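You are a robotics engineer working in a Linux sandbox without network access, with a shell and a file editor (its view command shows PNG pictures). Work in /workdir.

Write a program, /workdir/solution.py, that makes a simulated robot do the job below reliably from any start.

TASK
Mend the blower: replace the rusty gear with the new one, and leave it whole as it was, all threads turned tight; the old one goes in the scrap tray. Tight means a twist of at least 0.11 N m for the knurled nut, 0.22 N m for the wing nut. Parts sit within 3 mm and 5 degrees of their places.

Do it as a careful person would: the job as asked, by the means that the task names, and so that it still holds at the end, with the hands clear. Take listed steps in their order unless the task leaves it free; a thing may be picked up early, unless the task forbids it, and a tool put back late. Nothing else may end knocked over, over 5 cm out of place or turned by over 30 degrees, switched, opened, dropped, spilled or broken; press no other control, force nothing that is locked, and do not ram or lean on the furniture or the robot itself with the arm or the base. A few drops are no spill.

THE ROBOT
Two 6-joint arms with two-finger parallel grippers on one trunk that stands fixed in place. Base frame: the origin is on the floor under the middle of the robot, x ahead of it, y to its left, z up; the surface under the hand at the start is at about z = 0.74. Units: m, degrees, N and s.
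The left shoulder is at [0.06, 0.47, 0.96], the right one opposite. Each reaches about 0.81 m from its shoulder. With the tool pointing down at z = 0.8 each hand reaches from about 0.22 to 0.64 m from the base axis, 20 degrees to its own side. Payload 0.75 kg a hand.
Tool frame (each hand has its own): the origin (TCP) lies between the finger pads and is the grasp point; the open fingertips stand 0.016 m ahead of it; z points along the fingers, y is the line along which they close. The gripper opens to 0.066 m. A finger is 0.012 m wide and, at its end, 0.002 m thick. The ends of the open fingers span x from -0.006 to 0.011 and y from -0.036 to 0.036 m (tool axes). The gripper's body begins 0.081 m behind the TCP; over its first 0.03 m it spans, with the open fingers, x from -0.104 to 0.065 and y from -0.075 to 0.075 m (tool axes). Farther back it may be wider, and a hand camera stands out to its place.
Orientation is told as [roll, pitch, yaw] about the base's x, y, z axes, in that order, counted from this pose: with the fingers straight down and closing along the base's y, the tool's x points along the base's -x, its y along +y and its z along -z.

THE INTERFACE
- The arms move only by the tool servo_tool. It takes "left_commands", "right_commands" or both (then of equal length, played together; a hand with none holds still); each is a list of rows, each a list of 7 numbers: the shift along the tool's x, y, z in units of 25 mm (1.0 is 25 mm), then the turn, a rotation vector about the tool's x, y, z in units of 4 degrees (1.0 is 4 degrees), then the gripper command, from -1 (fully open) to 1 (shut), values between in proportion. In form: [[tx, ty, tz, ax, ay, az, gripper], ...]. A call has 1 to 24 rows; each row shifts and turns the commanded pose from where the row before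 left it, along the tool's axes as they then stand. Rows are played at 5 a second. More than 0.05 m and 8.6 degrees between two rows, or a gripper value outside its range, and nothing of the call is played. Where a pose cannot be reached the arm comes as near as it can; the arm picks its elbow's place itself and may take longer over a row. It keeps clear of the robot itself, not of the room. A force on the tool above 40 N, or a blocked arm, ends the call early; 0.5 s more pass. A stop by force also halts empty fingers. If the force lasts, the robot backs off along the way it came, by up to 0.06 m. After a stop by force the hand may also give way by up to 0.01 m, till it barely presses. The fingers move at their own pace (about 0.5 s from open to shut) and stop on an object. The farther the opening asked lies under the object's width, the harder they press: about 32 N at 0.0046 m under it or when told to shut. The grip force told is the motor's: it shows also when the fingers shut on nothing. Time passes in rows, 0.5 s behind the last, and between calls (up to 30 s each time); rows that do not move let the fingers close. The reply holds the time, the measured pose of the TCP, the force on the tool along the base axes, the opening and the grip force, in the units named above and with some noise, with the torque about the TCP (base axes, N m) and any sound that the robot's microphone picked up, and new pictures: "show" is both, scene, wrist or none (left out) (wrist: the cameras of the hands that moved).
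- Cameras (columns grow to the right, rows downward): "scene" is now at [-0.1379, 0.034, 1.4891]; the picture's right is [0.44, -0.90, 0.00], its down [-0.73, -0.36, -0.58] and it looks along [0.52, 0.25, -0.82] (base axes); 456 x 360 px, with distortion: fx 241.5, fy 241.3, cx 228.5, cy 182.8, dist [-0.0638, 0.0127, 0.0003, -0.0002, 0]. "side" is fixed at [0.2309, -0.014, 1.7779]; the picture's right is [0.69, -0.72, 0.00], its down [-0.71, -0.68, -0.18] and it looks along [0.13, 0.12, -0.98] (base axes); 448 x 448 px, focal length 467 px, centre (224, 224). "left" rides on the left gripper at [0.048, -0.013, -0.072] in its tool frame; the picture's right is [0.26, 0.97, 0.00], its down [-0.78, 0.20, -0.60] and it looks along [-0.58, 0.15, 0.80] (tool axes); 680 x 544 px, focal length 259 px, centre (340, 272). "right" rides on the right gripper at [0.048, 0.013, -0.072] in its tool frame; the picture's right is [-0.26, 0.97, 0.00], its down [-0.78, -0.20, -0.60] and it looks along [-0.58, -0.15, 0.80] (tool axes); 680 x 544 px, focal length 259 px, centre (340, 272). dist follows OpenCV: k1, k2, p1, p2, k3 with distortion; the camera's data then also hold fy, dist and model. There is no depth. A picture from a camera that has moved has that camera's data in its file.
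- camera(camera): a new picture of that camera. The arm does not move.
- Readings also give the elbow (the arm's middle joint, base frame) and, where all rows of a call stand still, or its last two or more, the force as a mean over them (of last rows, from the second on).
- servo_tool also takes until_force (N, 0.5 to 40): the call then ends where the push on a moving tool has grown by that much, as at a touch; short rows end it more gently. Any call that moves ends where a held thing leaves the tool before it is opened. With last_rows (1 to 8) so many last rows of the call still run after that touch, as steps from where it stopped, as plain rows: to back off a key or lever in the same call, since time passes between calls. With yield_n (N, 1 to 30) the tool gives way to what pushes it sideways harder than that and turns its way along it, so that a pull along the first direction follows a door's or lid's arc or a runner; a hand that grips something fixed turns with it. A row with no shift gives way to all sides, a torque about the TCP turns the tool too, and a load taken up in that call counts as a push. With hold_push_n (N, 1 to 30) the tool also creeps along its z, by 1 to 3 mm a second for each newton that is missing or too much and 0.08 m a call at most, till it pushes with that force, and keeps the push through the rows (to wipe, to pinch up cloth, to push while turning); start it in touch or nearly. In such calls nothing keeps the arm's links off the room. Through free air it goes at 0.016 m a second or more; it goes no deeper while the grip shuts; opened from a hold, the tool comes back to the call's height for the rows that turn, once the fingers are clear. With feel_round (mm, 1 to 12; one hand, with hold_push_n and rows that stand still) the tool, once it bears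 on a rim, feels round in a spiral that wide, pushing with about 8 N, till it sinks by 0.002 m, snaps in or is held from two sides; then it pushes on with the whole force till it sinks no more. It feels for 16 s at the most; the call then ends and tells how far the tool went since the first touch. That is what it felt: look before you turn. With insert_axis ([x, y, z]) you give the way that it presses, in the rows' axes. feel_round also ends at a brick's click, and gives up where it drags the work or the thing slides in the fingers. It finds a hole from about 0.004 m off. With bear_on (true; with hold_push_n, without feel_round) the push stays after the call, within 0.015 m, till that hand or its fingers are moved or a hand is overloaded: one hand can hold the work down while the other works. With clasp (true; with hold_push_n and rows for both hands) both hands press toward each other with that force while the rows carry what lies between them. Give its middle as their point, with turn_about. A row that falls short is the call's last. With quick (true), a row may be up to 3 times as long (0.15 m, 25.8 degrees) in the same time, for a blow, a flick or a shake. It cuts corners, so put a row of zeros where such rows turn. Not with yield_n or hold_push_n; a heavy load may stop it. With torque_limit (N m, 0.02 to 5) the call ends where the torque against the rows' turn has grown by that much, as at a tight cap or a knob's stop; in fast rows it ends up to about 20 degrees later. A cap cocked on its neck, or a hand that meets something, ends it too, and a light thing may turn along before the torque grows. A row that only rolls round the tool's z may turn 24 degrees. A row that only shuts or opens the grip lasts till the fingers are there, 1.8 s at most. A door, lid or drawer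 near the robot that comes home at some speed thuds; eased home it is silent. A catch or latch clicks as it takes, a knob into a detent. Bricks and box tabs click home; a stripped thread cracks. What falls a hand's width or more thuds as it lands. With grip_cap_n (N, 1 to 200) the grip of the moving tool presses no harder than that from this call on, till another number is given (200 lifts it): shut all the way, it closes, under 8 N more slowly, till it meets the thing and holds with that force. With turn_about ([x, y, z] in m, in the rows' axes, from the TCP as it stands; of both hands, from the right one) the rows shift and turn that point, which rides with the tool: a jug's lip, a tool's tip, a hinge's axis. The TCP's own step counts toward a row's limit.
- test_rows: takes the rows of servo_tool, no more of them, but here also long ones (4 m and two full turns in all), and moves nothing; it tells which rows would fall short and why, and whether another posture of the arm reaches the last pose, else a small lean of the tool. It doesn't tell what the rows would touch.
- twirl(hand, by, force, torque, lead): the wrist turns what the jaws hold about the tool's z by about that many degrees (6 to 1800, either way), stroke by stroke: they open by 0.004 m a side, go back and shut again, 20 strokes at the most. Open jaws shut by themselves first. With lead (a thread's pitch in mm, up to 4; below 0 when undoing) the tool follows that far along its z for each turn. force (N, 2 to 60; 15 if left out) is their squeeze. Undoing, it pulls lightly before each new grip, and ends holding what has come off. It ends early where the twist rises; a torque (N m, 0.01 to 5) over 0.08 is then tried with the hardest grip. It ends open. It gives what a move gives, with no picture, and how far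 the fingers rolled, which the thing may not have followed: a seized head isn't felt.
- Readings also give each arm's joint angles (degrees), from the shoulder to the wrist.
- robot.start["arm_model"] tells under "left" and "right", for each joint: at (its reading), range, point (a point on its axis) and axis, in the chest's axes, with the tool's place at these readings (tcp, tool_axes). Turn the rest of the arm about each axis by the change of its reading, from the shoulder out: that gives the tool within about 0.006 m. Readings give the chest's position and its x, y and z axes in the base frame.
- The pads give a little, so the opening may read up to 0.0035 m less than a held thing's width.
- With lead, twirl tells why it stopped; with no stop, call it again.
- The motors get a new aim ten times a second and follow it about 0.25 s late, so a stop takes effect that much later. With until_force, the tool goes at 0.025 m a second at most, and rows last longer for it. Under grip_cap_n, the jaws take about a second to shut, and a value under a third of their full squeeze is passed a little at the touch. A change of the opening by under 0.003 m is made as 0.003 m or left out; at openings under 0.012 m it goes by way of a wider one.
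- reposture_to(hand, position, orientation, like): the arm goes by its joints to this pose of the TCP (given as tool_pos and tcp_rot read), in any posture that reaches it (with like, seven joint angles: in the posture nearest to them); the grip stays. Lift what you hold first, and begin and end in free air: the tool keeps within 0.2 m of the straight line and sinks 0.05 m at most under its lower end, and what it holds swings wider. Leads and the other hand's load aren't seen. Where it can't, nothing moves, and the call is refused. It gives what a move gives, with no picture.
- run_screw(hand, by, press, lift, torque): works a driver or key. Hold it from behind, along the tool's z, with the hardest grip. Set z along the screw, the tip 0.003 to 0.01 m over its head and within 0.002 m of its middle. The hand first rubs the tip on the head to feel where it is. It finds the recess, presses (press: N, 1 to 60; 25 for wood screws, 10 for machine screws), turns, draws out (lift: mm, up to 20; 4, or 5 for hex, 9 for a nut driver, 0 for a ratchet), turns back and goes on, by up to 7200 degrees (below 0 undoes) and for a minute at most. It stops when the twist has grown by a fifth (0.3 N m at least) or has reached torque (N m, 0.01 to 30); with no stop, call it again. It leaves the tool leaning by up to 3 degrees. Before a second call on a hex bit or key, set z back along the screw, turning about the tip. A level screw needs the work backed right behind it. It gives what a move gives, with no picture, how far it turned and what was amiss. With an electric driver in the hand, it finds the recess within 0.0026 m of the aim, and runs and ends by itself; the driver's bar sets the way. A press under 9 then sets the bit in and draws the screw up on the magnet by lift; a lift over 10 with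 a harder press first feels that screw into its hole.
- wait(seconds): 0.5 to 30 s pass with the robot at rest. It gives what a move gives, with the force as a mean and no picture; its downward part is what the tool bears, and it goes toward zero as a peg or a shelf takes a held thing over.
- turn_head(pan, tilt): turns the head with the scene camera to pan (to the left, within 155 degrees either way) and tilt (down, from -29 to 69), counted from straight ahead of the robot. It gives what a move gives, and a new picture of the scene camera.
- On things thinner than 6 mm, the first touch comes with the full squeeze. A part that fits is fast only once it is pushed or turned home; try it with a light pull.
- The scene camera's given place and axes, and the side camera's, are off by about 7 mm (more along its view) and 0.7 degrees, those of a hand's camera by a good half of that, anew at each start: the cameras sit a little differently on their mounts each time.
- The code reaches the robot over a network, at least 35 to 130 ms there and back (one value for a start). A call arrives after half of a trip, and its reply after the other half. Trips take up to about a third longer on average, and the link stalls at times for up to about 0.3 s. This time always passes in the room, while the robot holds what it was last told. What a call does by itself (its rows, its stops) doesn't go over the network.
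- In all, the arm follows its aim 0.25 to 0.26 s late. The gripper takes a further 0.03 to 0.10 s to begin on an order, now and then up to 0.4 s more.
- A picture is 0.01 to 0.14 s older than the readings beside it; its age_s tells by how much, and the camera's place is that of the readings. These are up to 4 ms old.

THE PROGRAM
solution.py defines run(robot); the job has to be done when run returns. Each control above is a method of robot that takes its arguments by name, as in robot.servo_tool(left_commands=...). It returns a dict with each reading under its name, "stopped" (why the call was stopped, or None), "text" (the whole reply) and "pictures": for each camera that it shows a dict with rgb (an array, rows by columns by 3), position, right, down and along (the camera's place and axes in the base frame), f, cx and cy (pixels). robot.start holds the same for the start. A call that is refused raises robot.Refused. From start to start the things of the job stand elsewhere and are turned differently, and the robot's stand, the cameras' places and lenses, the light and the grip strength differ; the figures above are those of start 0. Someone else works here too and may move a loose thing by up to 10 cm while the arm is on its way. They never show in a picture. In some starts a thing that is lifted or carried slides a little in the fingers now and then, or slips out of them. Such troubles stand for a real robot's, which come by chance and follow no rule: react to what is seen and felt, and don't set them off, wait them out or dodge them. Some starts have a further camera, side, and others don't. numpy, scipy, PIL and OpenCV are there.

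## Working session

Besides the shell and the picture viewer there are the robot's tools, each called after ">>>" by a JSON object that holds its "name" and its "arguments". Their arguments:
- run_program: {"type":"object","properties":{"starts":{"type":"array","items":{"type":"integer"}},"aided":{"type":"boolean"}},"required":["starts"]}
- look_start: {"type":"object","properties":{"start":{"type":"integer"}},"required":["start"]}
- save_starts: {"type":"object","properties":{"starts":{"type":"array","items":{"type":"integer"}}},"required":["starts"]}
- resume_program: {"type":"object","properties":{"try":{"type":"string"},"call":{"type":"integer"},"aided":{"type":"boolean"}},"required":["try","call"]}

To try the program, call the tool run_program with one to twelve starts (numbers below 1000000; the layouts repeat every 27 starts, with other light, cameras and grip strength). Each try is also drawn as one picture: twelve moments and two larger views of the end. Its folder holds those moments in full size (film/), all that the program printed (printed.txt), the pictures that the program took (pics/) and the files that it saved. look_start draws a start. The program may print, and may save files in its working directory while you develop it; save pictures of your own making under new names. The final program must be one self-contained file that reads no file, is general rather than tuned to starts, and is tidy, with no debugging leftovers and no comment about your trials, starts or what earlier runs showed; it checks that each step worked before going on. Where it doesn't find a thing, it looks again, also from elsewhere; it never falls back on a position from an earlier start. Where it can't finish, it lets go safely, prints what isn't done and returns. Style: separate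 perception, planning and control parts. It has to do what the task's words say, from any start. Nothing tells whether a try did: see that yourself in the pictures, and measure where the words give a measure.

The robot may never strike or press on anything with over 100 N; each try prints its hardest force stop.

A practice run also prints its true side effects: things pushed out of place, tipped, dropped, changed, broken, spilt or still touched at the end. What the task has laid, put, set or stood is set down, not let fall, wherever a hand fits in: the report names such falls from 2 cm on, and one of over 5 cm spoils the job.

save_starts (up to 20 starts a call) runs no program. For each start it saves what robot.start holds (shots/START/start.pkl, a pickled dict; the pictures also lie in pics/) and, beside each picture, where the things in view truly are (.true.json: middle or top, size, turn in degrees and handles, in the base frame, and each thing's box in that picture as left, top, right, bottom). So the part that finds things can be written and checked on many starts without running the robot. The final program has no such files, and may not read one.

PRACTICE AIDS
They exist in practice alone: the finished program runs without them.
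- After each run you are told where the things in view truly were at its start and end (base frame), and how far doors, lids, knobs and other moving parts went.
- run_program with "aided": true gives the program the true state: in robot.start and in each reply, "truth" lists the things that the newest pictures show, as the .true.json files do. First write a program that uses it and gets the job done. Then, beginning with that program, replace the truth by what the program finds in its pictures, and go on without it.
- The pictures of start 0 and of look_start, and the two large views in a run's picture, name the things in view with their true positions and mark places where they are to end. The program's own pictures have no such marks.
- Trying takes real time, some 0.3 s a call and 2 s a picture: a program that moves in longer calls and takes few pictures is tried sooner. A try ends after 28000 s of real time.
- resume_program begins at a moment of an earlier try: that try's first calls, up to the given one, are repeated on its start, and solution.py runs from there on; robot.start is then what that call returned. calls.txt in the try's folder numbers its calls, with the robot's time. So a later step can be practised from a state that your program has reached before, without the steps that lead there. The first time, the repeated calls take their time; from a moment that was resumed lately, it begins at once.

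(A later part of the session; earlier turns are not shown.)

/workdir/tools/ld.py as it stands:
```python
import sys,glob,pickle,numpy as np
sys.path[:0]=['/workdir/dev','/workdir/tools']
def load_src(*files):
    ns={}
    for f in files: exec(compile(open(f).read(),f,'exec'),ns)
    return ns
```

```bash
cd /workdir; cat src/55_skills.py
```

```text
class Fitter:
    """Finds, picks, sets down and mounts parts, with one arm at a time."""

    def __init__(self, robot):
        self.robot, self.parts, self.table = robot, job_parts(), TableMap()
        self.arms = [Arm(robot, side) for side in ('left', 'right')]
        self.arm, self.housing, self.fallen = None, None, None

    @property
    def held(self):
        return self.arm.load

    def frame(self, part):
        return part.frame(self.arm.calibration)

    def obstacles(self, but=None):
        return obstacle_points(self.arm.calibration, self.parts.values(), self.table, but)

    def look(self):
        picture = Picture(self.robot.camera(camera=self.arm.side)['pictures'][self.arm.side])
        return View(self.arm, picture, list(self.parts.values()))

    def watch(self):
        """A view of the blower, from which the hand's place beside it has been learnt."""
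        for _ in range(2):
            if (view := self.look()).sight_housing():
                self.housing = self.arm.calibration.housing
                return view
        raise Trouble('the blower is not where it was')

    def survey(self):
        """Clears the head camera's view and looks with it for the blower, the new gear and the tray."""
        for arm in self.arms:
            arm.reposture(arm.home)
        blower = [(HOUSING, np.eye(4))] + [(part.shape, part.place) for part in self.parts.values() if part.mounted]
        for pan, tilt in ((5, 55), (35, 55), (-30, 55), (5, 40)):
            picture = Picture(self.robot.turn_head(pan=pan, tilt=tilt)['pictures']['scene'])
            if self.housing is None:
                self.housing = spot(picture, blower, 360, 8)
            missing = [part for part in self.parts.values() if part.place is None]
            for part in missing if self.housing is not None else []:
                part.place = spot(picture, [(part.shape, np.eye(4))], part.period, 6,
                                  [(shape, self.housing @ place) for shape, place in blower])
            if self.housing is not None and all(part.place is not None for part in missing):
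                break
        if self.housing is None:
            raise Trouble('the blower was not found')

    def use(self, arm):
        """Lets this arm take over; the other one goes home."""
        if arm is not self.arm:
            if self.arm:
                self.go_home()
            self.arm = arm
        if arm.calibration is None:
            self.calibrate()

    def go_home(self):
        if self.arm.calibration:
            self.carry(self.arm.home)
        self.arm.reposture(self.arm.home)

    def calibrate(self):
        """Learns the working arm's errors from its fingers and the blower, and maps its side of the table."""
        arm = self.arm
        arm.grip(FULL_OPENING)
        picture = Picture(self.robot.camera(camera=arm.side)['pictures'][arm.side])
        arm.calibration = Calibration(arm.chain, inverse(arm.told) @ picture.told, self.housing)
        views = [View(arm, picture, list(self.parts.values()))]
        fingers_seen, sightings = views[0].sight_fingers(), 0
        for height, swivel in ((300, 0), (250, 55), (230, -45), (215, 10), (280, -80), (260, 90), (240, -15)):
            arm.travel(vantage(arm.chain, arm.calibration.housing[:3, 3], height if sightings else 300, swivel))
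            views.append(self.look())
            fingers_seen = fingers_seen or views[-1].sight_fingers()
            sightings += views[-1].sight_housing()
            if sightings == 4:
                break
        if sightings < 3 or not fingers_seen:
            arm.calibration = None
            raise Trouble(f'the {arm.side} hand camera could not make out the blower and the fingers')
        self.housing = arm.calibration.housing
        for view in views:
            self.table.update(view)

    def cruise(self):
        """The height at which the hand and its load clear everything on the table."""
        hang = apply(self.held.place, self.held.shape.corners)[:, 2].max() if self.held else 0
        return TABLE_TOP + (HANDLE_TOP if self.parts['crank'].mounted else POST_TOP) + 25 + max(hang, FINGERTIP)

    def go_up(self):
        """Rises into free air."""
        arm = self.arm
        if arm.tool[2, 3] < self.cruise() - 8:
            arm.rise(self.cruise() - arm.tool[2, 3], 20)
        if not arm.aim_known:
            arm.reposture(arm.told)

    def carry(self, target):
        """Goes up, across and down to the target."""
        arm, cruise = self.arm, self.cruise()
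        if norm(arm.miss(target)[:2]) > 30 or abs(arm.miss(target)[5]) > 20:
            self.go_up()
            if target[2, 3] < cruise - 4:
                arm.travel(raised(target, cruise - target[2, 3]))
        arm.travel(target, 20)
        self.check_hold()

    def check_hold(self):
        part = self.held
        if part and self.arm.opening < part.grip.width - 5:
            frame, self.fallen = self.frame(part), part
            self.release(upright(*frame[:2, 3], TABLE_TOP, yaw_of(frame)))
            raise Trouble(f'the {part.name} slipped out of the fingers')

    def look_closely(self, part, reach):
        """Hovers over a loose part's place; true if it is seen there."""
        point, obstacles = apply(part.place, (part.grip.x if part.grip else 0, 0, 0)), self.obstacles()
        height = 130 if part.grip else 190
        self.carry(max((vantage(self.arm.chain, point, height, swivel) for swivel in range(-150, 151, 30)),
                       key=lambda tool: merit(self.arm, tool, FULL_OPENING, obstacles) + 30 * shows_well(tool, point)))
        return self.look().sight_loose(part, reach)

    def find(self, part):
        """Looks for a loose part where it was last seen, from higher up, and then all over this arm's side."""
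        chain, last = self.arm.chain, part.place
        self.arm.grip(0 if self.held else FULL_OPENING)
        if last is not None and self.look_closely(part, 24):
            return True
        near = [vantage(chain, last[:3, 3], 240, swivel) for swivel in (-70, 70)] if last is not None else []
        for index, tool in enumerate(near + lookouts(chain)):
            self.carry(tool)
            view = self.look()
            centre, reach = (last[:3, 3], 130) if index < len(near) else (apply(tool, (-40, 0, 0)), 280)
            if view.search(part, centre, reach) and self.look_closely(part, 30):
                return True
            part.place = last
            self.table.update(view)
        return False

    def locate(self, part, arm):
        """Finds a loose part, and ends with an arm that reaches it: the given one, if that does."""
        def order():
            point = (self.housing if part.place is None else part.place)[:3, 3]
            return sorted(self.arms, key=lambda other: max(other.chain.distance(point), FAR_REACH) - (other is arm))

        for seeker in order():
            self.use(seeker)
            if self.find(part):
                break
        else:
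            raise Trouble(f'the {part.name} was not found')
        if order()[0] is not self.arm:
            self.use(order()[0])
            if not self.find(part):
                raise Trouble(f'the {part.name} was not found again')

    def sight(self, part):
        """Looks at a part that is about to be gripped, or has just been let go."""
        if not part.mounted:
            found = self.look().sight_loose(part, 8)
        elif part is self.parts['crank']:
            turns = [(0, tilt, yaw) for tilt in (0, 3, 6) for yaw in range(-12, 13, 3)]
            part.place = upright(*part.place[:3, 3], yaw_of(part.place))
            found = self.watch().sight(part, (0.8, 0.8, 1.5), 3, turns=turns)
        else:
            found = self.watch().sight(part, (0.5, 0.5, 2), 2) or part is self.parts['rusty']
        if not found:
            raise Trouble(f'the {part.name} is not where it was')

    def grasp(self, part):
        arm = self.arm
        heading = choose_grip(arm, part, self.obstacles(part))

        def target():
            return arm.chain.reachable(grip_pose(part, self.frame(part), heading))

        arm.grip(part.grip.gap)
        self.carry(raised(target(), 35))
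        self.sight(part)
        arm.lower(raised(target(), 4))
        self.sight(part)
        arm.lower(target())
        arm.settle(target(), 0.8, 1.3)
        if norm(arm.miss(target())[:3]) > 3:
            raise Trouble(f'the hand did not get down to the {part.name}')
        self.close_on(part)
        self.take(part)

    def close_on(self, part):
        self.arm.grip(0)
        if abs(self.arm.opening - part.grip.width) > 2.5:
            raise Trouble(f'the fingers did not close on the {part.name} as they should')

    def take(self, part):
        place = inverse(self.arm.tool) @ self.frame(part)
        place[1, 3] -= apply(place, (part.grip.x, 0, part.grip.z - 12))[1]
        part.place, part.holder, part.mounted, self.arm.load = place, self.arm, False, part

    def release(self, place, mounted=False):
        self.held.place, self.held.mounted, self.held.holder, self.arm.load = place, mounted, None, None

    def release_on_pins(self):
        """Notes that the held part stays on its pins, at the height and turn that it has now."""
        place = inverse(self.arm.calibration.housing) @ self.frame(self.held)
        self.release(upright(*self.held.seat[:2, 3], place[2, 3], yaw_of(place)), True)

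    def sight_held(self, view):
        self.check_hold()
        if not view.sight_held(self.held) and not self.look().sight_held(self.held):
            raise Trouble(f'the {self.held.name} cannot be made out in the fingers')

    def fetch(self, part, arm):
        """Gets a loose part straight into this arm's fingers, if need be by setting it down nearer first."""
        for _ in range(3):
            self.locate(part, arm)
            self.grasp(part)
            self.arm.rise(15, 5)
            self.sight_held(self.look())
            if self.arm is arm and tilt_of(TOOL_DOWN @ part.place[:3, :3]) < 4:
                return
            self.park(arm)
        raise Trouble(f'the {part.name} does not sit straight in the fingers')

    def pull_off(self):
        """Lifts the held part off its pins. False if it sticks."""
        arm, part = self.arm, self.held
        free = TABLE_TOP + part.gates[0] + 6
        if not arm.lift(5, 8):
            return False
        arm.rise(max(free + 10 - self.frame(part)[2, 3], 0), 5)
        self.check_hold()
        return arm.lift(free - self.frame(part)[2, 3], 8)

    def take_off(self, part):
        self.grasp(part)
        if not self.pull_off():
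            raise Trouble(f'the {part.name} does not come off')

    def let_go(self, on_pins=False):
        """Opens the fingers round the held part where it stands, and lifts them clear."""
        arm, part = self.arm, self.held
        arm.ease()
        if on_pins:
            self.release_on_pins()
        else:
            self.release(upright(*self.frame(part)[:3, 3], yaw_of(self.frame(part))))
        arm.grip(part.grip.gap)
        arm.rise(35)

    def set_down(self, frame):
        """Stands the held part at a pose, feeling for the ground."""
        arm, part = self.arm, self.held
        self.carry(raised(frame @ inverse(part.place), 20))
        self.look().sight_held(part)
        self.check_hold()
        if arm.lower(frame @ inverse(part.place), 14) or self.frame(part)[2, 3] > frame[2, 3] + 12:
            raise Trouble(f'the {part.name} did not come to stand')
        self.let_go()
        self.look().sight_loose(part)

    def park(self, taker=None):
        """Puts the held part on a bare spot of the table, from where the taker (an arm) can pick it up."""
        arm, part = self.arm, self.held
        self.go_up()
        self.check_hold()
        self.look().sight_held(part)
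        for _ in range(4):
            frame = choose_parking(arm, taker or arm, part, self.table, self.obstacles())
            if frame is None:
                break
            above = frame @ inverse(part.place)
            self.carry(raised(above, self.cruise() - above[2, 3]))
            self.table.update(self.look())
            room = self.table.room(self.obstacles())
            if spare_room(self.table, room, part, frame[None, :3, 3], np.array([yaw_of(frame)]))[0] > 5:
                return self.set_down(frame)
        raise Trouble(f'there is no room on the table for the {part.name}')

    def over_seat(self, goal, height):
        """The tool's pose with the held part over its goal (in the housing's frame), at a height above the table."""
        return self.arm.calibration.housing @ raised(goal, height - goal[2, 3]) @ inverse(self.held.place)

    def line_up(self, goal, height):
        """Brings the held part over its pins, checked by a picture taken there."""
        self.arm.lower(self.over_seat(goal, height))
        for _ in range(3):
            self.sight_held(self.watch())
            miss = self.arm.miss(self.over_seat(goal, height))
            if norm(miss[:2]) < 0.5 and abs(miss[5]) * self.held.radius < 35:
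                break
            self.arm.settle(self.over_seat(goal, height), 0.35, 3)

    def come_over(self, goal):
        """Carries the held part to above its pins, upright."""
        for height in (22, 10):
            self.carry(self.over_seat(goal, self.held.gates[0] + height))
            self.sight_held(self.watch())

    def pass_gate(self, goal, gate):
        """Lowers the held part past the top of a pin, trying a little to the sides where it bears on it."""
        for offset in SEARCH_OFFSETS:
            self.line_up(goal, gate + 3)
            if self.arm.lower(pose((*offset, 0)) @ self.over_seat(goal, gate - 4), 0, 4, 2):
                return
            self.arm.rise(gate + 4 + TABLE_TOP - self.frame(self.held)[2, 3])
        raise Trouble(f'the {self.held.name} does not go onto its pins')

    def put_on(self, part, fitting_turn=0.0):
        """Lowers the held part over its pins onto its seat. It goes on turned by the fitting turn, and is turned back."""
        arm, housing, seat = self.arm, self.arm.calibration.housing, part.seat[2, 3]
        final = inverse(housing) @ choose_yaw(arm, part, housing @ part.seat, self.obstacles())
        goal = final @ upright(0, 0, 0, fitting_turn)
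        self.come_over(goal)
        for gate in part.gates[len(part.gates) > 1:]:
            self.pass_gate(goal, gate)
        if part.gates[-1] - seat > 20:
            arm.travel(self.over_seat(goal, seat + 12), 5)
        arm.lower(self.over_seat(goal, seat), 5)
        if abs(fitting_turn) > 1:
            arm.travel(self.over_seat(final, seat + 1), 5)
        self.sight_held(self.watch())
        if self.frame(part)[2, 3] - arm.calibration.housing[2, 3] > seat + 2.5:
            raise Trouble(f'the {part.name} does not go down onto its seat')
        self.let_go(True)
        self.sight(part)

    def recover(self):
        """Leaves the hand empty and in free air, and finds a part that has fallen."""
        arm = self.arm
        if arm is None or arm.calibration is None:
            return
        try:
            self.check_hold()
        except Trouble as trouble:
            print(f'Trouble: {trouble}.')
        if part := self.held:
            place = inverse(arm.calibration.housing) @ self.frame(part)
            on_pins = norm((place - part.seat)[:2, 3]) < 8 and place[2, 3] < part.gates[0] + 2
            if on_pins and not self.pull_off():
                self.let_go(True)
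            else:
                self.park()
        arm.grip(max(arm.gap, arm.opening + 12 * (arm.gap == 0)))
        self.go_up()
        if self.fallen:
            self.find_fallen(self.fallen)
            self.fallen = None

    def find_fallen(self, part):
        """Looks for a part that has slipped out of the fingers, first on its pins."""
        last, seat = part.place, apply(self.arm.calibration.housing, part.seat[:3, 3])
        if norm(last[:2, 3] - seat[:2]) < 30:
            self.arm.grip(FULL_OPENING)
            self.carry(vantage(self.arm.chain, seat, self.cruise() - TABLE_TOP, np.clip(self.arm.swivel, -150, 150)))
            view, yaw = self.watch(), yaw_of(last) - yaw_of(self.arm.calibration.housing)
            part.place, part.mounted = upright(*part.seat[:2, 3], part.seat[2, 3] + 7 * bool(part.tight), yaw), True
            turns = [(0, 0, angle) for angle in range(-45, 46, 5)] if part.period else [(0, 0, 0)]
            if view.sight(part, (0.5, 0.5, 2), 3, (0, 0, 6), turns):
                return
            part.place, part.mounted = last, False
        self.locate(part, self.arm)
```

```bash
cd /workdir; cat src/57_nuts.py; cat dev/h.py dev/y2.py; cat tools/v.py tools/mk.sh
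```

```text
class NutFitter(Fitter):
    """Also runs nuts off and on. A wing nut is turned by its ears, and pinched only where it is nearly loose."""

    EAR_SLACK = {1: 36.0, -1: 50.0}

    def sight_nut(self, nut):
        """Learns how far up its stud a nut is, and where its ears stand."""
        view, expected = self.watch(), nut.place
        turns = [(0, 0, angle) for angle in range(-90, 90, 6)] if nut.period else [(0, 0, 0)]
        if not view.sight(nut, (0.5, 0.5, 1.0), (0.5, 0.5, 5), turns=turns):
            raise Trouble(f'the {nut.name} is not on its thread')
        seen = nut.place
        nut.place = upright(*nut.seat[:2, 3], (expected[2, 3] + seen[2, 3]) / 2, yaw_of(seen))
        nut.unwound += wrap(yaw_of(seen) - yaw_of(expected), 180) if nut.period else 0.0

    def come_to_nut(self, nut):
        self.arm.grip(nut.grip.gap)
        point = apply(self.frame(nut), (0, 0, 50))
        if norm((self.arm.tool[:3, 3] - point)[:2]) > 5:
            self.carry(tool_at(point, self.arm.chain.bearing(point)))
            self.sight_nut(nut)

    def approach_nut(self, nut, sense, pinch):
        """Brings the open fingers round a nut, with the wrist rolled back for a stroke in this sense."""
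        arm, start = self.arm, -sense * SWIVEL_LIMIT

        def target(height):
            return arm.chain.reachable(tool_at(apply(self.frame(nut), (0, 0, height)), heading_of(arm.tool)))

        def astride():
            return start + sense * (sense * (arm.swivel + yaw_of(self.frame(nut)) - heading_of(arm.tool) - start) % 180)

        arm.grip(nut.grip.gap if pinch else 26)
        if nut.period:
            arm.travel(target(48), 12)
            for _ in range(3):
                arm.spin(astride())
                self.sight_nut(nut)
                if abs(wrap(astride() - arm.swivel, 180)) < (6 if pinch else 15):
                    break
        else:
            arm.spin(start)
            self.sight_nut(nut)
        if pinch:
            arm.lower(target(nut.grip.z))
            arm.settle(target(nut.grip.z), 0.8, 1.3)
        else:
            arm.travel(target(28), 8)
            arm.settle(target(26), 1.5, 3)
        if norm(arm.miss(target(nut.grip.z if pinch else 26))[:3]) > (3 if pinch else 5):
            raise Trouble(f'the hand did not get down to the {nut.name}')

    def turn_nut(self, nut, swivel, slack=0.0, **options):
        """Rolls the wrist to this swivel; the nut follows after the slack. False if the wrist was stopped."""
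        before = self.arm.swivel
        done = self.arm.spin(swivel, **options)
        angle = math.copysign(max(abs(self.arm.swivel - before) - slack, 0), swivel - before)
        nut.place, nut.unwound = nut.place @ upright(0, 0, angle / 360 * THREAD_PITCH, angle), nut.unwound + angle
        return done

    def stroke(self, nut, sense, pinch, **options):
        """Turns a nut as far as the wrist rolls, counter-clockwise for sense 1. False if the wrist was stopped."""
        self.approach_nut(nut, sense, pinch)
        if pinch:
            self.close_on(nut)
        self.arm.ease()
        ahead = sense * wrap(yaw_of(self.frame(nut)) - heading_of(self.arm.tool), 180)
        return self.turn_nut(nut, sense * SWIVEL_LIMIT, 0 if pinch else self.EAR_SLACK[sense] + ahead, **options)

    def leave_ears(self, sense):
        self.arm.spin(self.arm.swivel - 20 * sense)

    def unscrew(self, nut):
        """Ends with the nut in the fingers."""
        arm = self.arm
        self.come_to_nut(nut)
        for _ in range(24):
            pinch = not nut.period or nut.unwound > 4.6 * 360
            self.stroke(nut, 1, pinch)
            if not pinch:
                self.leave_ears(1)
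            elif nut.unwound > 5.8 * 360:
                place = nut.place
                self.take(nut)
                if arm.lift(10, 4, 1.5) and self.look().sight_held(nut):
                    return
                arm.ease()
                self.release(place, True)
        raise Trouble(f'the {nut.name} does not come off')

    def start_nut(self, nut):
        """Sets the held nut on its stud and turns it until a light pull shows that the thread has caught."""
        arm, housing = self.arm, self.arm.calibration.housing
        heading = arm.heading_for(apply(housing @ nut.seat, (0, 0, 30)), SWIVEL_LIMIT - 2)
        goal = nut.seat @ upright(0, 0, 0, heading - heading_of(arm.tool) + yaw_of(self.frame(nut)) - yaw_of(housing))
        for offset in SEARCH_OFFSETS[:5]:
            self.come_over(goal)
            self.line_up(goal, nut.gates[0] + 3)
            arm.lower(pose((*offset, 0)) @ self.over_seat(goal, nut.seat[2, 3] + 7), 4, 4, 1.5)
            arm.ease(4)
            turned = arm.spin(-SWIVEL_LIMIT, torque_limit=nut.tight)
            caught = not arm.lift(6, 4, 1.5)
            self.check_hold()
            if caught:
                arm.ease()
            if caught and turned:
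                return self.release_on_pins()
            arm.spin(SWIVEL_LIMIT - 2)
        raise Trouble(f'the {nut.name} does not catch its thread')

    def tighten(self, nut):
        """Turns on in small steps until the wrist bears twice the twist that counts as tight, beyond its friction."""
        arm = self.arm
        while arm.swivel > -SWIVEL_LIMIT:
            self.turn_nut(nut, -arm.chain.roll_sign * arm.aim[5] - 2)
            if arm.torque[2] > 2 * nut.tight + 0.08:
                return True
            if arm.stop:
                break
        return False

    def screw_down(self, nut):
        """Runs a started nut down its thread and tightens it."""
        arm, pinch = self.arm, not nut.period
        self.come_to_nut(nut)
        for _ in range(24):
            near = nut.place[2, 3] - nut.seat[2, 3] < 2.2
            tight = not self.stroke(nut, -1, pinch, rate=8 if near else 24, torque_limit=nut.tight) and self.tighten(nut)
            if not pinch:
                self.leave_ears(-1)
            if tight:
                arm.grip(nut.grip.gap)
                arm.rise(30)
                self.sight_nut(nut)
                if nut.place[2, 3] - nut.seat[2, 3] > 2:
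                    raise Trouble(f'the {nut.name} has seized above its seat')
                return
        raise Trouble(f'the {nut.name} does not get tight')


# ---- development harness ----
import pickle, time, os, traceback
np.set_printoptions(precision=2, suppress=True, linewidth=200)
LOG, DEV = [], dict(calls=0, f=None, quiet=False, truth=None)
class Proxy:
    def __init__(s, robot): s._r = robot; s.start = robot.start; s.Refused = robot.Refused; s.last = robot.start
    def __getattr__(s, name):
        def call(**kw):
            DEV['calls'] += 1
            r = getattr(s._r, name)(**kw); s.last = r if 'time_s' in r else s.last
            if r.get('truth') is not None and name == 'camera': DEV['truth'] = r['truth']
            if name == 'servo_tool':
                ex = [l for l in r['text'].split('\n') if not l.startswith(('left_', 'right_', 'chest', 'head', 'time', 'ok')) and l.strip()]
                ex = [l for l in ex if not l.startswith(('left joints', 'right joints', 'stops so far', 'stopped in'))]
                if r['stopped'] or ex: print('   [%d]' % DEV['calls'], (r['stopped'] or '')[:110], ex)
            return r
        return call
def hframe(f, T): return difference(inverse(f.arm.calibration.housing) @ T, np.eye(4))
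def where(f):
    A = f.arm
    return 'tool %s sw %.0f lean %.1f op %.1f push %.1f Tz %.2f' % (hframe(f, A.tool)[:3].round(1), A.swivel, 180 - tilt_of(A.tool), A.opening, A.push, A.torque[2])
def truth(name):
    t = DEV['truth']; t = t if isinstance(t, list) else (t or {}).get('things', [])
    return [(x.get('centre'), x.get('yaw'), x.get('tilt'), x.get('foot_top_z')) for x in t if x['name'] == name]
def wrap_method(cls, name, after=None, before=None):
    old = getattr(cls, name)
    def new(self, *a, **k):
        if before: before(self, *a, **k)
        t = time.process_time(); r = old(self, *a, **k)
        if after: after(self, r, time.process_time() - t, *a, **k)
        return r
    setattr(cls, name, new)
def log_view(v):
    c = v.calibration
    ok, jpg = cv2.imencode('.png', v.picture.rgb.astype(np.uint8))
    v.index = len(LOG)
    LOG.append(dict(call=DEV['calls'], png=jpg, lens=(v.picture.focal, v.picture.centre), side=v.arm.side, housing=v.housing, tool=v.tool, base=v.base, opening=v.opening, truth=DEV['truth'],
                    parts={k: v.carrier(p) @ p.place for k, p in DEV['f'].parts.items() if p.place is not None}, held=[k for k, p in DEV['f'].parts.items() if p.holder]))
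def relog(v):
    e = LOG[v.index]; e.update(housing=v.housing, tool=v.tool, base=v.base, parts={k: v.carrier(p) @ p.place for k, p in DEV['f'].parts.items() if p.place is not None})
wrap_method(View, '__init__', lambda v, r, t, *a: log_view(v))
def a_fit_housing(v, fit, t, doubt):
    d = difference(fit.pose, v.housing); R = v.housing[:3, :3].T
    print('   #%d housing doubt %g sup %.2f len %d' % (v.index, doubt, fit.support, fit.length), (R @ d[:3]).round(1), (R @ d[3:]).round(1), 'cpu %.1f' % t)
wrap_method(View, 'fit_housing', a_fit_housing)
wrap_method(View, 'sight_housing', lambda v, r, t: relog(v))
def a_fit_part(v, fit, t, part, guess, prior): DEV.setdefault('fits', []).append(fit)
wrap_method(View, 'fit_part', a_fit_part)
def b_sight(v, part, *a, **k): DEV['fits'] = []; DEV['was'] = v.carrier(part) @ part.place
def a_sight(v, r, t, part, *a, **k):
    relog(v); fit = max(DEV['fits'], key=lambda fit: fit.length * fit.support)
    d = difference(fit.pose, DEV['was']); R = fit.pose[:3, :3].T; h = inverse(v.housing) @ fit.pose
    print('   #%d %s%s%s sup %.2f len %d col %.2f d' % (v.index, part.name, ' (held)' if part.holder else '', '' if r else ' REJECTED', fit.support, fit.length, v.match(part, [fit.pose], np.zeros((1, 3)))[0]), (R @ d[:3]).round(1), (R @ d[3:]).round(1), 'at', h[:3, 3].round(1), 'yaw %.1f tilt %.1f' % (yaw_of(h), tilt_of(h)))
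wrap_method(View, 'sight', a_sight, b_sight)
wrap_method(View, 'search', lambda v, r, t, part, *a: (relog(v), print('   #%d search' % v.index, part.name, r, '%.2f' % DEV['score'], part.place[:2, 3] if r else '', 'cpu %.1f' % t)))
_best_match = best_match
def best_match(*a, **k):
    r = _best_match(*a, **k); DEV['score'] = r[0]; return r
def a_move(name):
    def after(A, r, t, target, *a, **k):
        n = DEV['calls'] - DEV['c0'][name]
        if A.calibration is not None and not DEV['quiet']: print('    %s %s n=%d miss' % (name, r, n), A.miss(target)[[0, 1, 2, 5]].round(1), where(DEV['f']))
    def before(A, *a, **k): DEV.setdefault('c0', {})[name] = DEV['calls']
    wrap_method(Arm, name, after, before)
for n in ('lower', 'settle'): a_move(n)
wrap_method(Arm, 'lift', lambda A, r, t, *a, **k: print('    lift', r, where(DEV['f'])))
def announce(cls, name):
    wrap_method(cls, name, before=lambda f, *a, **k: print(' %s' % name, *[getattr(x, 'name', getattr(x, 'side', x)) for x in a if not isinstance(x, np.ndarray)], '[call %d t %.0f]' % (DEV['calls'], f.robot.last['time_s'])))
for n in ('calibrate', 'find', 'grasp', 'park', 'put_on', 'pass_gate', 'recover', 'find_fallen'): announce(Fitter, n)
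for n in ('start_nut', 'screw_down', 'unscrew', 'tighten'): announce(NutFitter, n)
wrap_method(NutFitter, 'turn_nut', lambda f, r, t, nut, *a, **k: print('  unwound %.0f' % nut.unwound, where(f), 'z %.1f' % hframe(f, f.frame(nut))[2]))
wrap_method(Arm, 'grip', lambda A, r, t, gap: gap == 0 and print('    grip %.1f sq %.1f' % (A.opening, A.squeeze)))
def flush():
    pickle.dump(LOG, open('log.pkl', 'wb'))
def save(f, name):
    d = dict(calls=DEV['calls'], model=f.robot.start['arm_model'], chest=f.robot.start['chest position'], housing=f.housing, arm=f.arm and f.arm.side, table=(f.table.bare, f.table.leaflet),
             arms={A.side: dict(aim=A.aim, known=A.aim_known, gap=A.gap, senses=A.senses, cal=A.calibration and {k: v for k, v in A.calibration.__dict__.items() if k != 'chain'}) for A in f.arms},
             parts={k: (p.place, p.mounted, p.holder and p.holder.side) for k, p in f.parts.items()}, unwound={k: p.unwound for k, p in f.parts.items()}, left=DEV.get('job') and len(DEV['job'].steps), fallen=[k for k, p in f.parts.items() if p is f.fallen], extra={k: v for k, v in f.__dict__.items() if isinstance(v, (int, float))})
    pickle.dump(d, open(name + '.state', 'wb')); print('SAVED', name, 'call', DEV['calls'], 't', f.robot.last['time_s'])
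def make(robot, state=None):
    R = Proxy(robot)
    if state:
        d = pickle.load(open(state, 'rb')); R.start = dict(R.start); R.start['arm_model'] = d['model']; R.start['chest position'] = d['chest']; DEV['calls'] = d['calls']
    job = DEV['job'] = Job(R); DEV['f'] = f = job.fitter
    if state:
        arms = {A.side: A for A in f.arms}; f.housing, f.arm = d['housing'], arms.get(d['arm']); f.table.bare, f.table.leaflet = d['table']; f.__dict__.update(d['extra'])
        for s, a in d['arms'].items():
            A = arms[s]; A.aim, A.gap, A.senses, A.aim_known = a['aim'], a['gap'], a['senses'], a.get('known', True)
            if a['cal']: A.calibration = Calibration(A.chain, np.eye(4), np.eye(4)); A.calibration.__dict__.update(a['cal'])
        for k, (place, mounted, holder) in d['parts'].items():
            k = k.split()[0]; p = f.parts[k]; p.unwound = d.get('unwound', {}).get(k, 0); p.place, p.mounted, p.holder = place, mounted, arms.get(holder)
            if holder: arms[holder].load = p
        if d.get('left'): job.steps = job.steps[-d['left']:]
        for k in d.get('fallen', []): f.fallen = f.parts[k]
    return f
def guarded(body):
    def run(robot):
        try: body(robot)
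        except Exception: traceback.print_exc(file=__import__('sys').stdout); save(DEV['f'], 'fail')
        flush()
    return run
def trace_steps():
    def before(A, aims, **k): DEV['j0'] = A.joints.copy(); DEV['a0'] = A.aim.copy(); DEV['t0'] = A.tool
    def after(A, r, t, aims, **k):
        print('      n%d daim' % len(aims), (aims[-1] - DEV['a0']).round(2), 'dq', (A.joints - DEV['j0']).round(2), 'lead', (A.aim - A.joints).round(2), 'push %.1f' % A.push)
    wrap_method(Arm, 'play', after, before)
_attempt = Job.attempt
def attempt(job, step):
    if job.steps and step is job.steps[0][1]: save(job.fitter, 's%02d' % (17 - len(job.steps)))
    return _attempt(job, step)
Job.attempt = attempt
def b_recover(f): DEV['n'] = DEV.get('n', 0) + 1; save(f, 't%02d' % DEV['n']); flush()
wrap_method(Fitter, 'recover', before=b_recover)
wrap_method(Fitter, 'survey', lambda f, r, t: print(' survey', f.housing[:2, 3], '%.0f' % yaw_of(f.housing), {k: p.place is not None and p.place[:2, 3] for k, p in f.parts.items() if not p.mounted}, 'cpu %.1f' % t))
@guarded
def run(robot):
    f = make(robot, '/workdir/runs/041_start4/inner_near.state'); job = DEV['job']
    job.steps = [job.steps[-5], job.steps[-6]] + job.steps[-4:]
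    job.run()
# v.py run idx[:part] ... [sc=..] [cols=..] [raw] : overlays on logged views (new log format)
import sys,pickle,glob,numpy as np,cv2
sys.path.insert(0,'/workdir/tools')
from ld import load_src; from draw import overlay; from zoom import sheet
def NS(): return load_src(*sorted(glob.glob('/workdir/src/*.py')))
def load(run):
    return pickle.load(open(sorted(glob.glob(f'/workdir/runs/{run}*'))[0]+'/log.pkl','rb'))
def picture(ns,e):
    f,c=e['lens']; return ns['Picture'](dict(rgb=cv2.imdecode(e['png'],-1),f=f[0],fy=f[1],cx=c[0]+.5,cy=c[1]+.5,right=[1,0,0],down=[0,1,0],along=[0,0,1],position=[0,0,0]))
def bodies(ns,e,P=None):
    P=P or ns['job_parts'](); B={'housing':(ns['HOUSING'],e['housing'])}
    for k,f in e['parts'].items(): B[k]=(P[k].shape,f)
    return B,[(ns['FINGER_SCREENS'][s],e['tool']@ns['pose']((0,s*e['opening']/2,0))) for s in(-1,1)]
if __name__=='__main__':
    ns=NS(); L=load(sys.argv[1]); a=sys.argv[2:]; kw=dict(x.split('=') for x in a if '=' in x); ims=[]; P=ns['job_parts']()
    for x in a:
        if not x.lstrip('-')[0].isdigit(): continue
        i,*only=x.split(':'); e=L[int(i)]; pic=picture(ns,e); B,F=bodies(ns,e,P)
        it=[(s,f,[b for j,b in B.items() if j!=k]+F) for k,(s,f) in B.items() if not only or any(k.startswith(o) for o in only)]
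        box=(0,0,680,544)
        if only:
            Q=np.vstack([pic.project(ns['apply'](f,s.corners)) for s,f,o in it]); m=int(kw.get('m',15)); l,t=np.clip(Q.min(0)-m,0,500).astype(int); r,b=np.clip(Q.max(0)+m,[l+30,t+30],[680,544]).astype(int); box=(l,t,r,b)
        im=overlay(ns,pic,[] if 'raw' in a else it,box,int(kw.get('sc',480))); cv2.putText(im,x,(3,14),0,0.5,(255,255,0),1); ims.append(im)
    sheet(ims,int(kw.get('cols',4)),'/workdir/out/a.png')
#!/bin/bash
cd /workdir; cat src/*.py "$@" > solution.py; python -c "import ast;ast.parse(open('solution.py').read())"; wc -l solution.py
```

```bash
cd /workdir; python tools/v.py 042 8 9 10 11 12 13 raw cols=3 sc=600; tail -12 runs/042_start4/printed.txt | cut -c1-200; ls runs/042_start4/film; sed -n '1084,1092p' runs/042_start4/calls.txt | cut -c1-200
```

```text
   #122 search outer wing nut True 0.55 [ 229.07 -334.02] cpu 5.4
   #123 outer wing nut REJECTED sup 0.16 len 53 col 0.52 d [-12.7   0.9  -0.1] [ 0.   0.  12.2] at [ 406.8 -211.7   -0.6] yaw 170.5 tilt 0.0
   #124 search outer wing nut True 0.49 [ 623.5 -607.8] cpu 6.2
   #125 outer wing nut REJECTED sup 0.11 len 42 col 0.25 d [-28.4 -13.5  -3.8] [-0.  -0.  -9.1] at [717.  146.2  -4.3] yaw 113.2 tilt 0.0
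   #126 search outer wing nut True 0.60 [ 223.08 -443.58] cpu 5.5
   #127 outer wing nut REJECTED sup 0.11 len 38 col 0.27 d [-0.2  0.1  0.1] [ 0.  -0.   0.1] at [ 503.4 -222.1   -0.4] yaw 110.4 tilt 0.0
   #128 search outer wing nut True 0.57 [ 351.51 -607.08] cpu 5.4
   #129 outer wing nut REJECTED sup 0.14 len 47 col 0.24 d [-26.6   0.3   0. ] [ 0. -0. -6.] at [ 681.2 -130.2   -0.5] yaw 104.3 tilt 0.0
Trouble: the outer wing nut was not found.
SAVED t05 call 1488 t 2154.3
 recover [call 1488 t 2154]
Not done: put on the outer wing nut; put on the crank; put on the knurled nut; put the rusty gear in the scrap tray; clear the hands.
00_1063s.png
01_1119s.png
02_1241s.png
03_1307s.png
04_1377s.png
05_1449s.png
06_1608s.png
07_1695s.png
08_1784s.png
09_1884s.png
10_2089s.png
11_2161s.png
1084 1241.7 s servo_tool
1085 1243.1 s servo_tool
1086 1243.1 s camera
1087 1245.6 s servo_tool
1088 1247.3 s servo_tool
1089 1248.5 s servo_tool
1090 1249.3 s reposture_to
1091 1250.6 s servo_tool
1092 1252.0 s servo_tool
```

View /workdir/out/a.png

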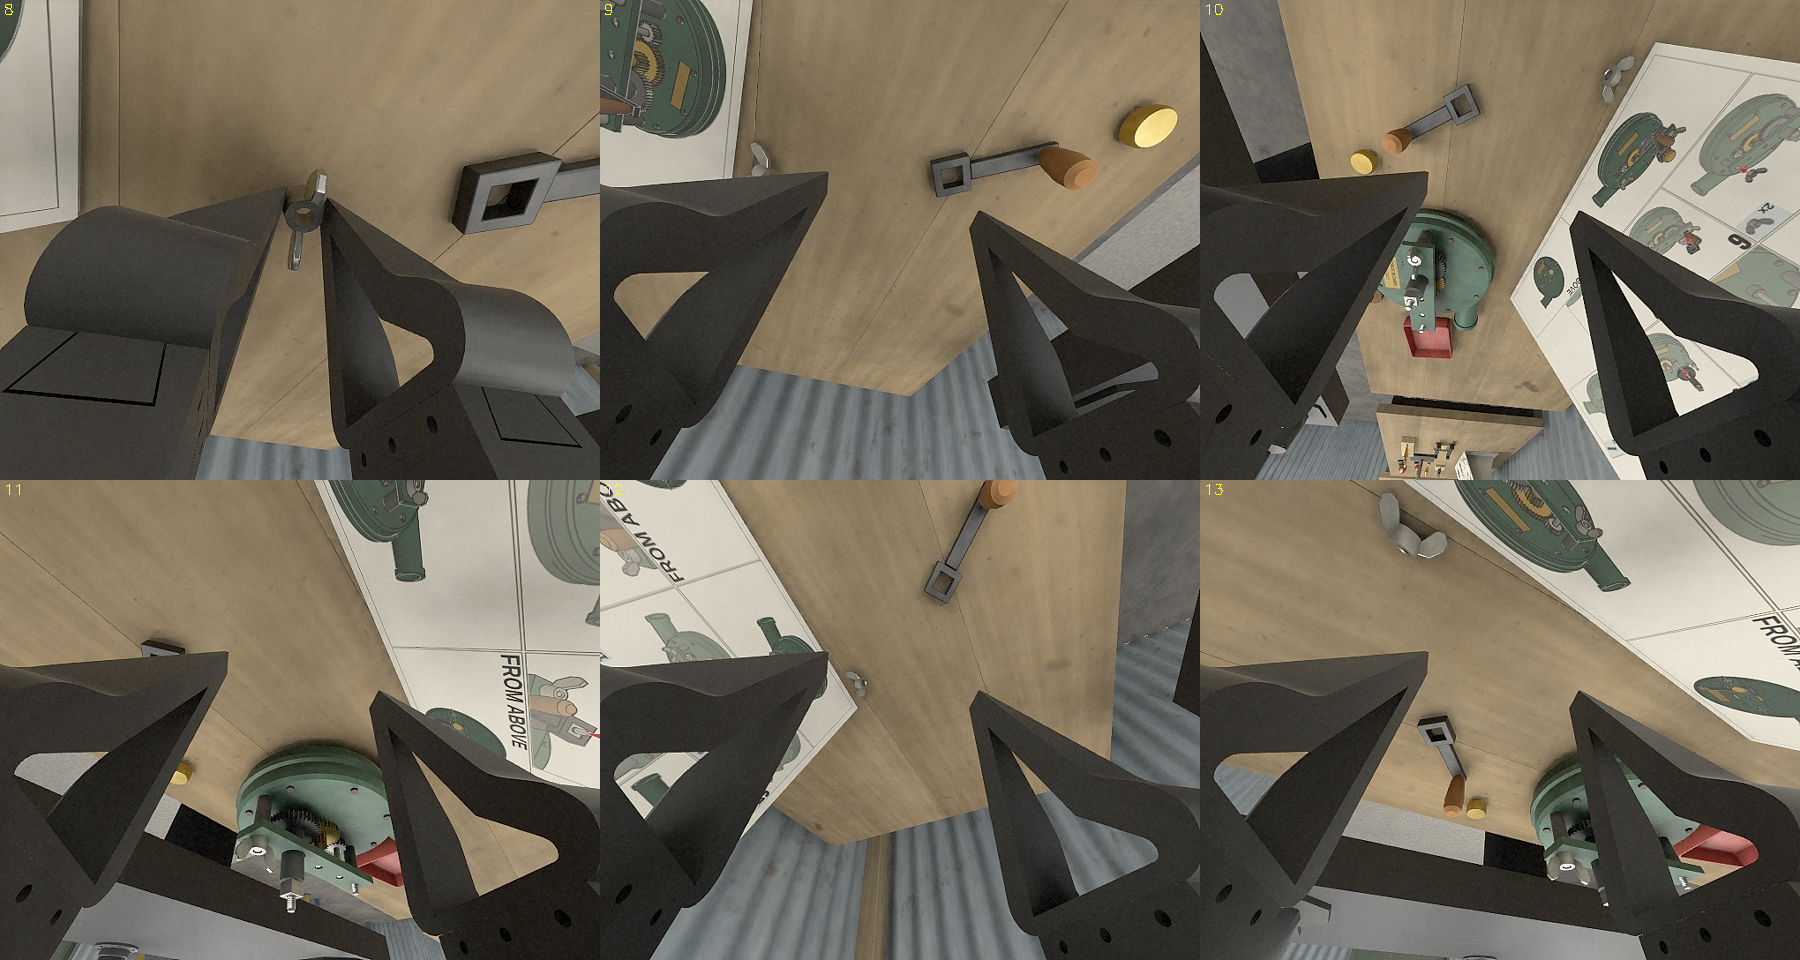

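View /workdir/runs/042_start4/film.png

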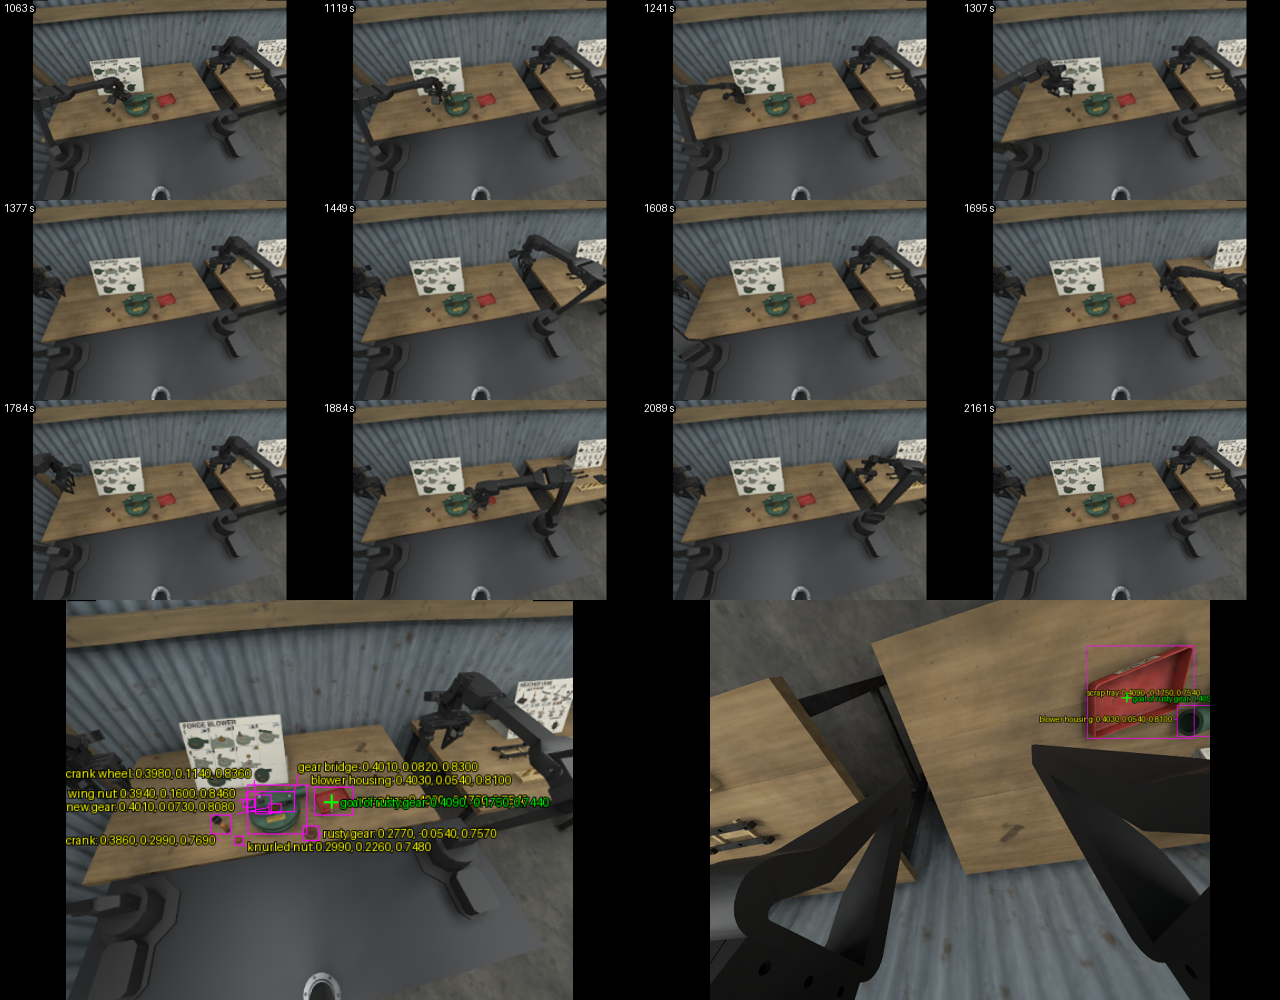

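```bash
cd /workdir; grep -l "left the tool" runs/*/printed.txt; grep -B6 -A4 "left the tool" $(grep -l "left the tool" runs/*/printed.txt | grep -v 042) | cut -c1-220 | head -60; ls runs | wc -l; ls dev tools
```

```text
runs/022_start4/printed.txt
runs/041_start4/printed.txt
runs/042_start4/printed.txt
runs/022_start4/printed.txt-8 True aim [ 54.68  52.46  35.83  -5.23  87.33 145.67] q [ 54.52  59.73  26.98  -5.53  92.22 146.3 ] s [ 0 -1  1  0 -1  0] F [ 0.3 -1.  -5.8] ["left joints allow a turn about the tool's z of: 
runs/022_start4/printed.txt-8 True aim [ 54.68  52.46  35.83  -5.23  87.33 -34.33] q [ 54.44  59.13  26.92  -5.67  92.06 -32.68] s [ 0 -1  1  0 -1  0] F [ 0.4 -0.7 -4.9] ["left joints allow a turn about the tool's z of: 
runs/022_start4/printed.txt-1 True aim [ 54.53  51.99  36.8   -5.05  86.98 -33.63] q [ 54.42  59.    27.29  -5.6   92.06 -32.99] s [ 0 -1  1  0 -1  0] F [ 13.8 -19.2   0.2] ["left joints allow a turn about the tool's z o
runs/022_start4/printed.txt-6 True aim [ 54.83  60.1   36.8   -5.05  93.08 -34.52] q [ 54.25  61.89  28.71  -5.4   96.33 -33.62] s [ 1  1  1  0 -1 -1] F [-3.9  7.6 12.3] ["left joints allow a turn about the tool's z of: 
runs/022_start4/printed.txt-n 0 [  5.07 -14.57   1.82  -5.75  -3.54  -0.29] tilt 5.5
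runs/022_start4/printed.txt-2 True aim [ 54.83  60.1   36.8   -5.05  93.08 -34.52] q [ 53.85  62.06  28.42  -5.68  96.38 -33.47] s [ 1  1  1  0 -1 -1] F [-0.3  4.4 11.9] ["left joints allow a turn about the tool's z of: 
runs/022_start4/printed.txt:8 False aim [ 54.83  60.1   36.8   -5.05  93.08 145.48] q [ 55.61  63.79  26.65  -4.33  98.42 145.68] s [ 1  1  1  0 -1 -1] F [-8.6 11.5 -1.4] ["left joints allow a turn about the tool's z of:
runs/022_start4/printed.txt-1 tool [ 60.89 -21.22 102.74] yaw 91.6 roll 145.7 op 0.0 sq 26.0 F [-8.6 11.5 -1.4] Tq [-0.17 -0.14 -0.01] [([0.407, 0.003, 0.847], 104.0, 0, [0.835, 0.859])]
runs/022_start4/printed.txt-2 True aim [ 55.61  63.79  26.65  -4.33  98.42 145.68] q [ 56.69  63.4   26.97  -3.45  99.55 145.9 ] s [ 1  1  1  0 -1 -1] F [-22.9  24.8   1.5] ["left joints allow a turn about the tool's z o
runs/022_start4/printed.txt-8 True aim [ 56.67  53.25  35.8   -3.43  94.06 145.72] q [ 56.46  54.81  36.08  -3.49  93.7  145.61] s [ 0 -1  1  0 -1  0] F [  8.5 -10.9  -3. ] ["left joints allow a turn about the tool's z o
runs/022_start4/printed.txt-8 True aim [ 56.67  53.25  35.8   -3.43  94.06 -34.28] q [ 56.56  54.27  36.56  -3.56  93.47 -33.6 ] s [ 0 -1  1  0 -1  0] F [-1.9  2.8 -5.4] ["left joints allow a turn about the tool's z of: 
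--
runs/041_start4/printed.txt-aim -152.4 sw -151.0 op 27.3 [-0.27 -0.02  0.2 ] (71.0, 0, [0.834, 0.858]) []
runs/041_start4/printed.txt-aim -154.4 sw -153.4 op 27.3 [-0.21 -0.01  0.18] (71.0, 0, [0.834, 0.858]) []
runs/041_start4/printed.txt-aim -156.4 sw -155.5 op 27.3 [-0.46 -0.09  0.2 ] (71.0, 0, [0.834, 0.858]) []
runs/041_start4/printed.txt-aim -158.4 sw -157.3 op 27.3 [-0.49 -0.06  0.28] (71.0, 0, [0.834, 0.858]) []
runs/041_start4/printed.txt-aim -160.4 sw -159.2 op 26.9 [-0.79 -0.2   0.27] (71.0, 0, [0.834, 0.858]) []
runs/041_start4/printed.txt-aim -162.4 sw -161.5 op 26.6 [-0.35 -0.24  0.16] (71.0, 0, [0.834, 0.858]) []
runs/041_start4/printed.txt:   [1142] stopped in row 1 (left hand): the held thing left the tool; the commanded pose is now the measured one []
runs/041_start4/printed.txt-aim -164.0 sw -164.0 op 24.8 [-0.06  0.04 -0.04] (72.0, 0, [0.834, 0.858]) []
runs/041_start4/printed.txt-aim -166.0 sw -165.1 op 24.8 [-0.04  0.05  0.1 ] (72.0, 0, [0.834, 0.858]) []
runs/041_start4/printed.txt-aim -168.0 sw -167.3 op 24.8 [0.11 0.18 0.07] (72.0, 0, [0.834, 0.858]) []
runs/041_start4/printed.txt-aim -170.0 sw -169.3 op 24.8 [0.07 0.16 0.09] (72.0, 0, [0.834, 0.858]) []
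46
dev:
base.py
e1.py
e2.py
e3.py
e4.py
e5.py
e6.py
e7.py
geo.py
h.py
kin.py
x0.py
x1.py
x2.py
x2b.py
x3.py
x4.py
x5.py
y1.py
y2.py

tools:
crop.py
draw.py
ex.py
fing.py
geofit.py
lay.py
ld.py
lead.py
mk.sh
mont.py
ortho.py
parts_fit.py
plot.py
sfm.py
show.py
summ.py
v.py
zoom.py
```

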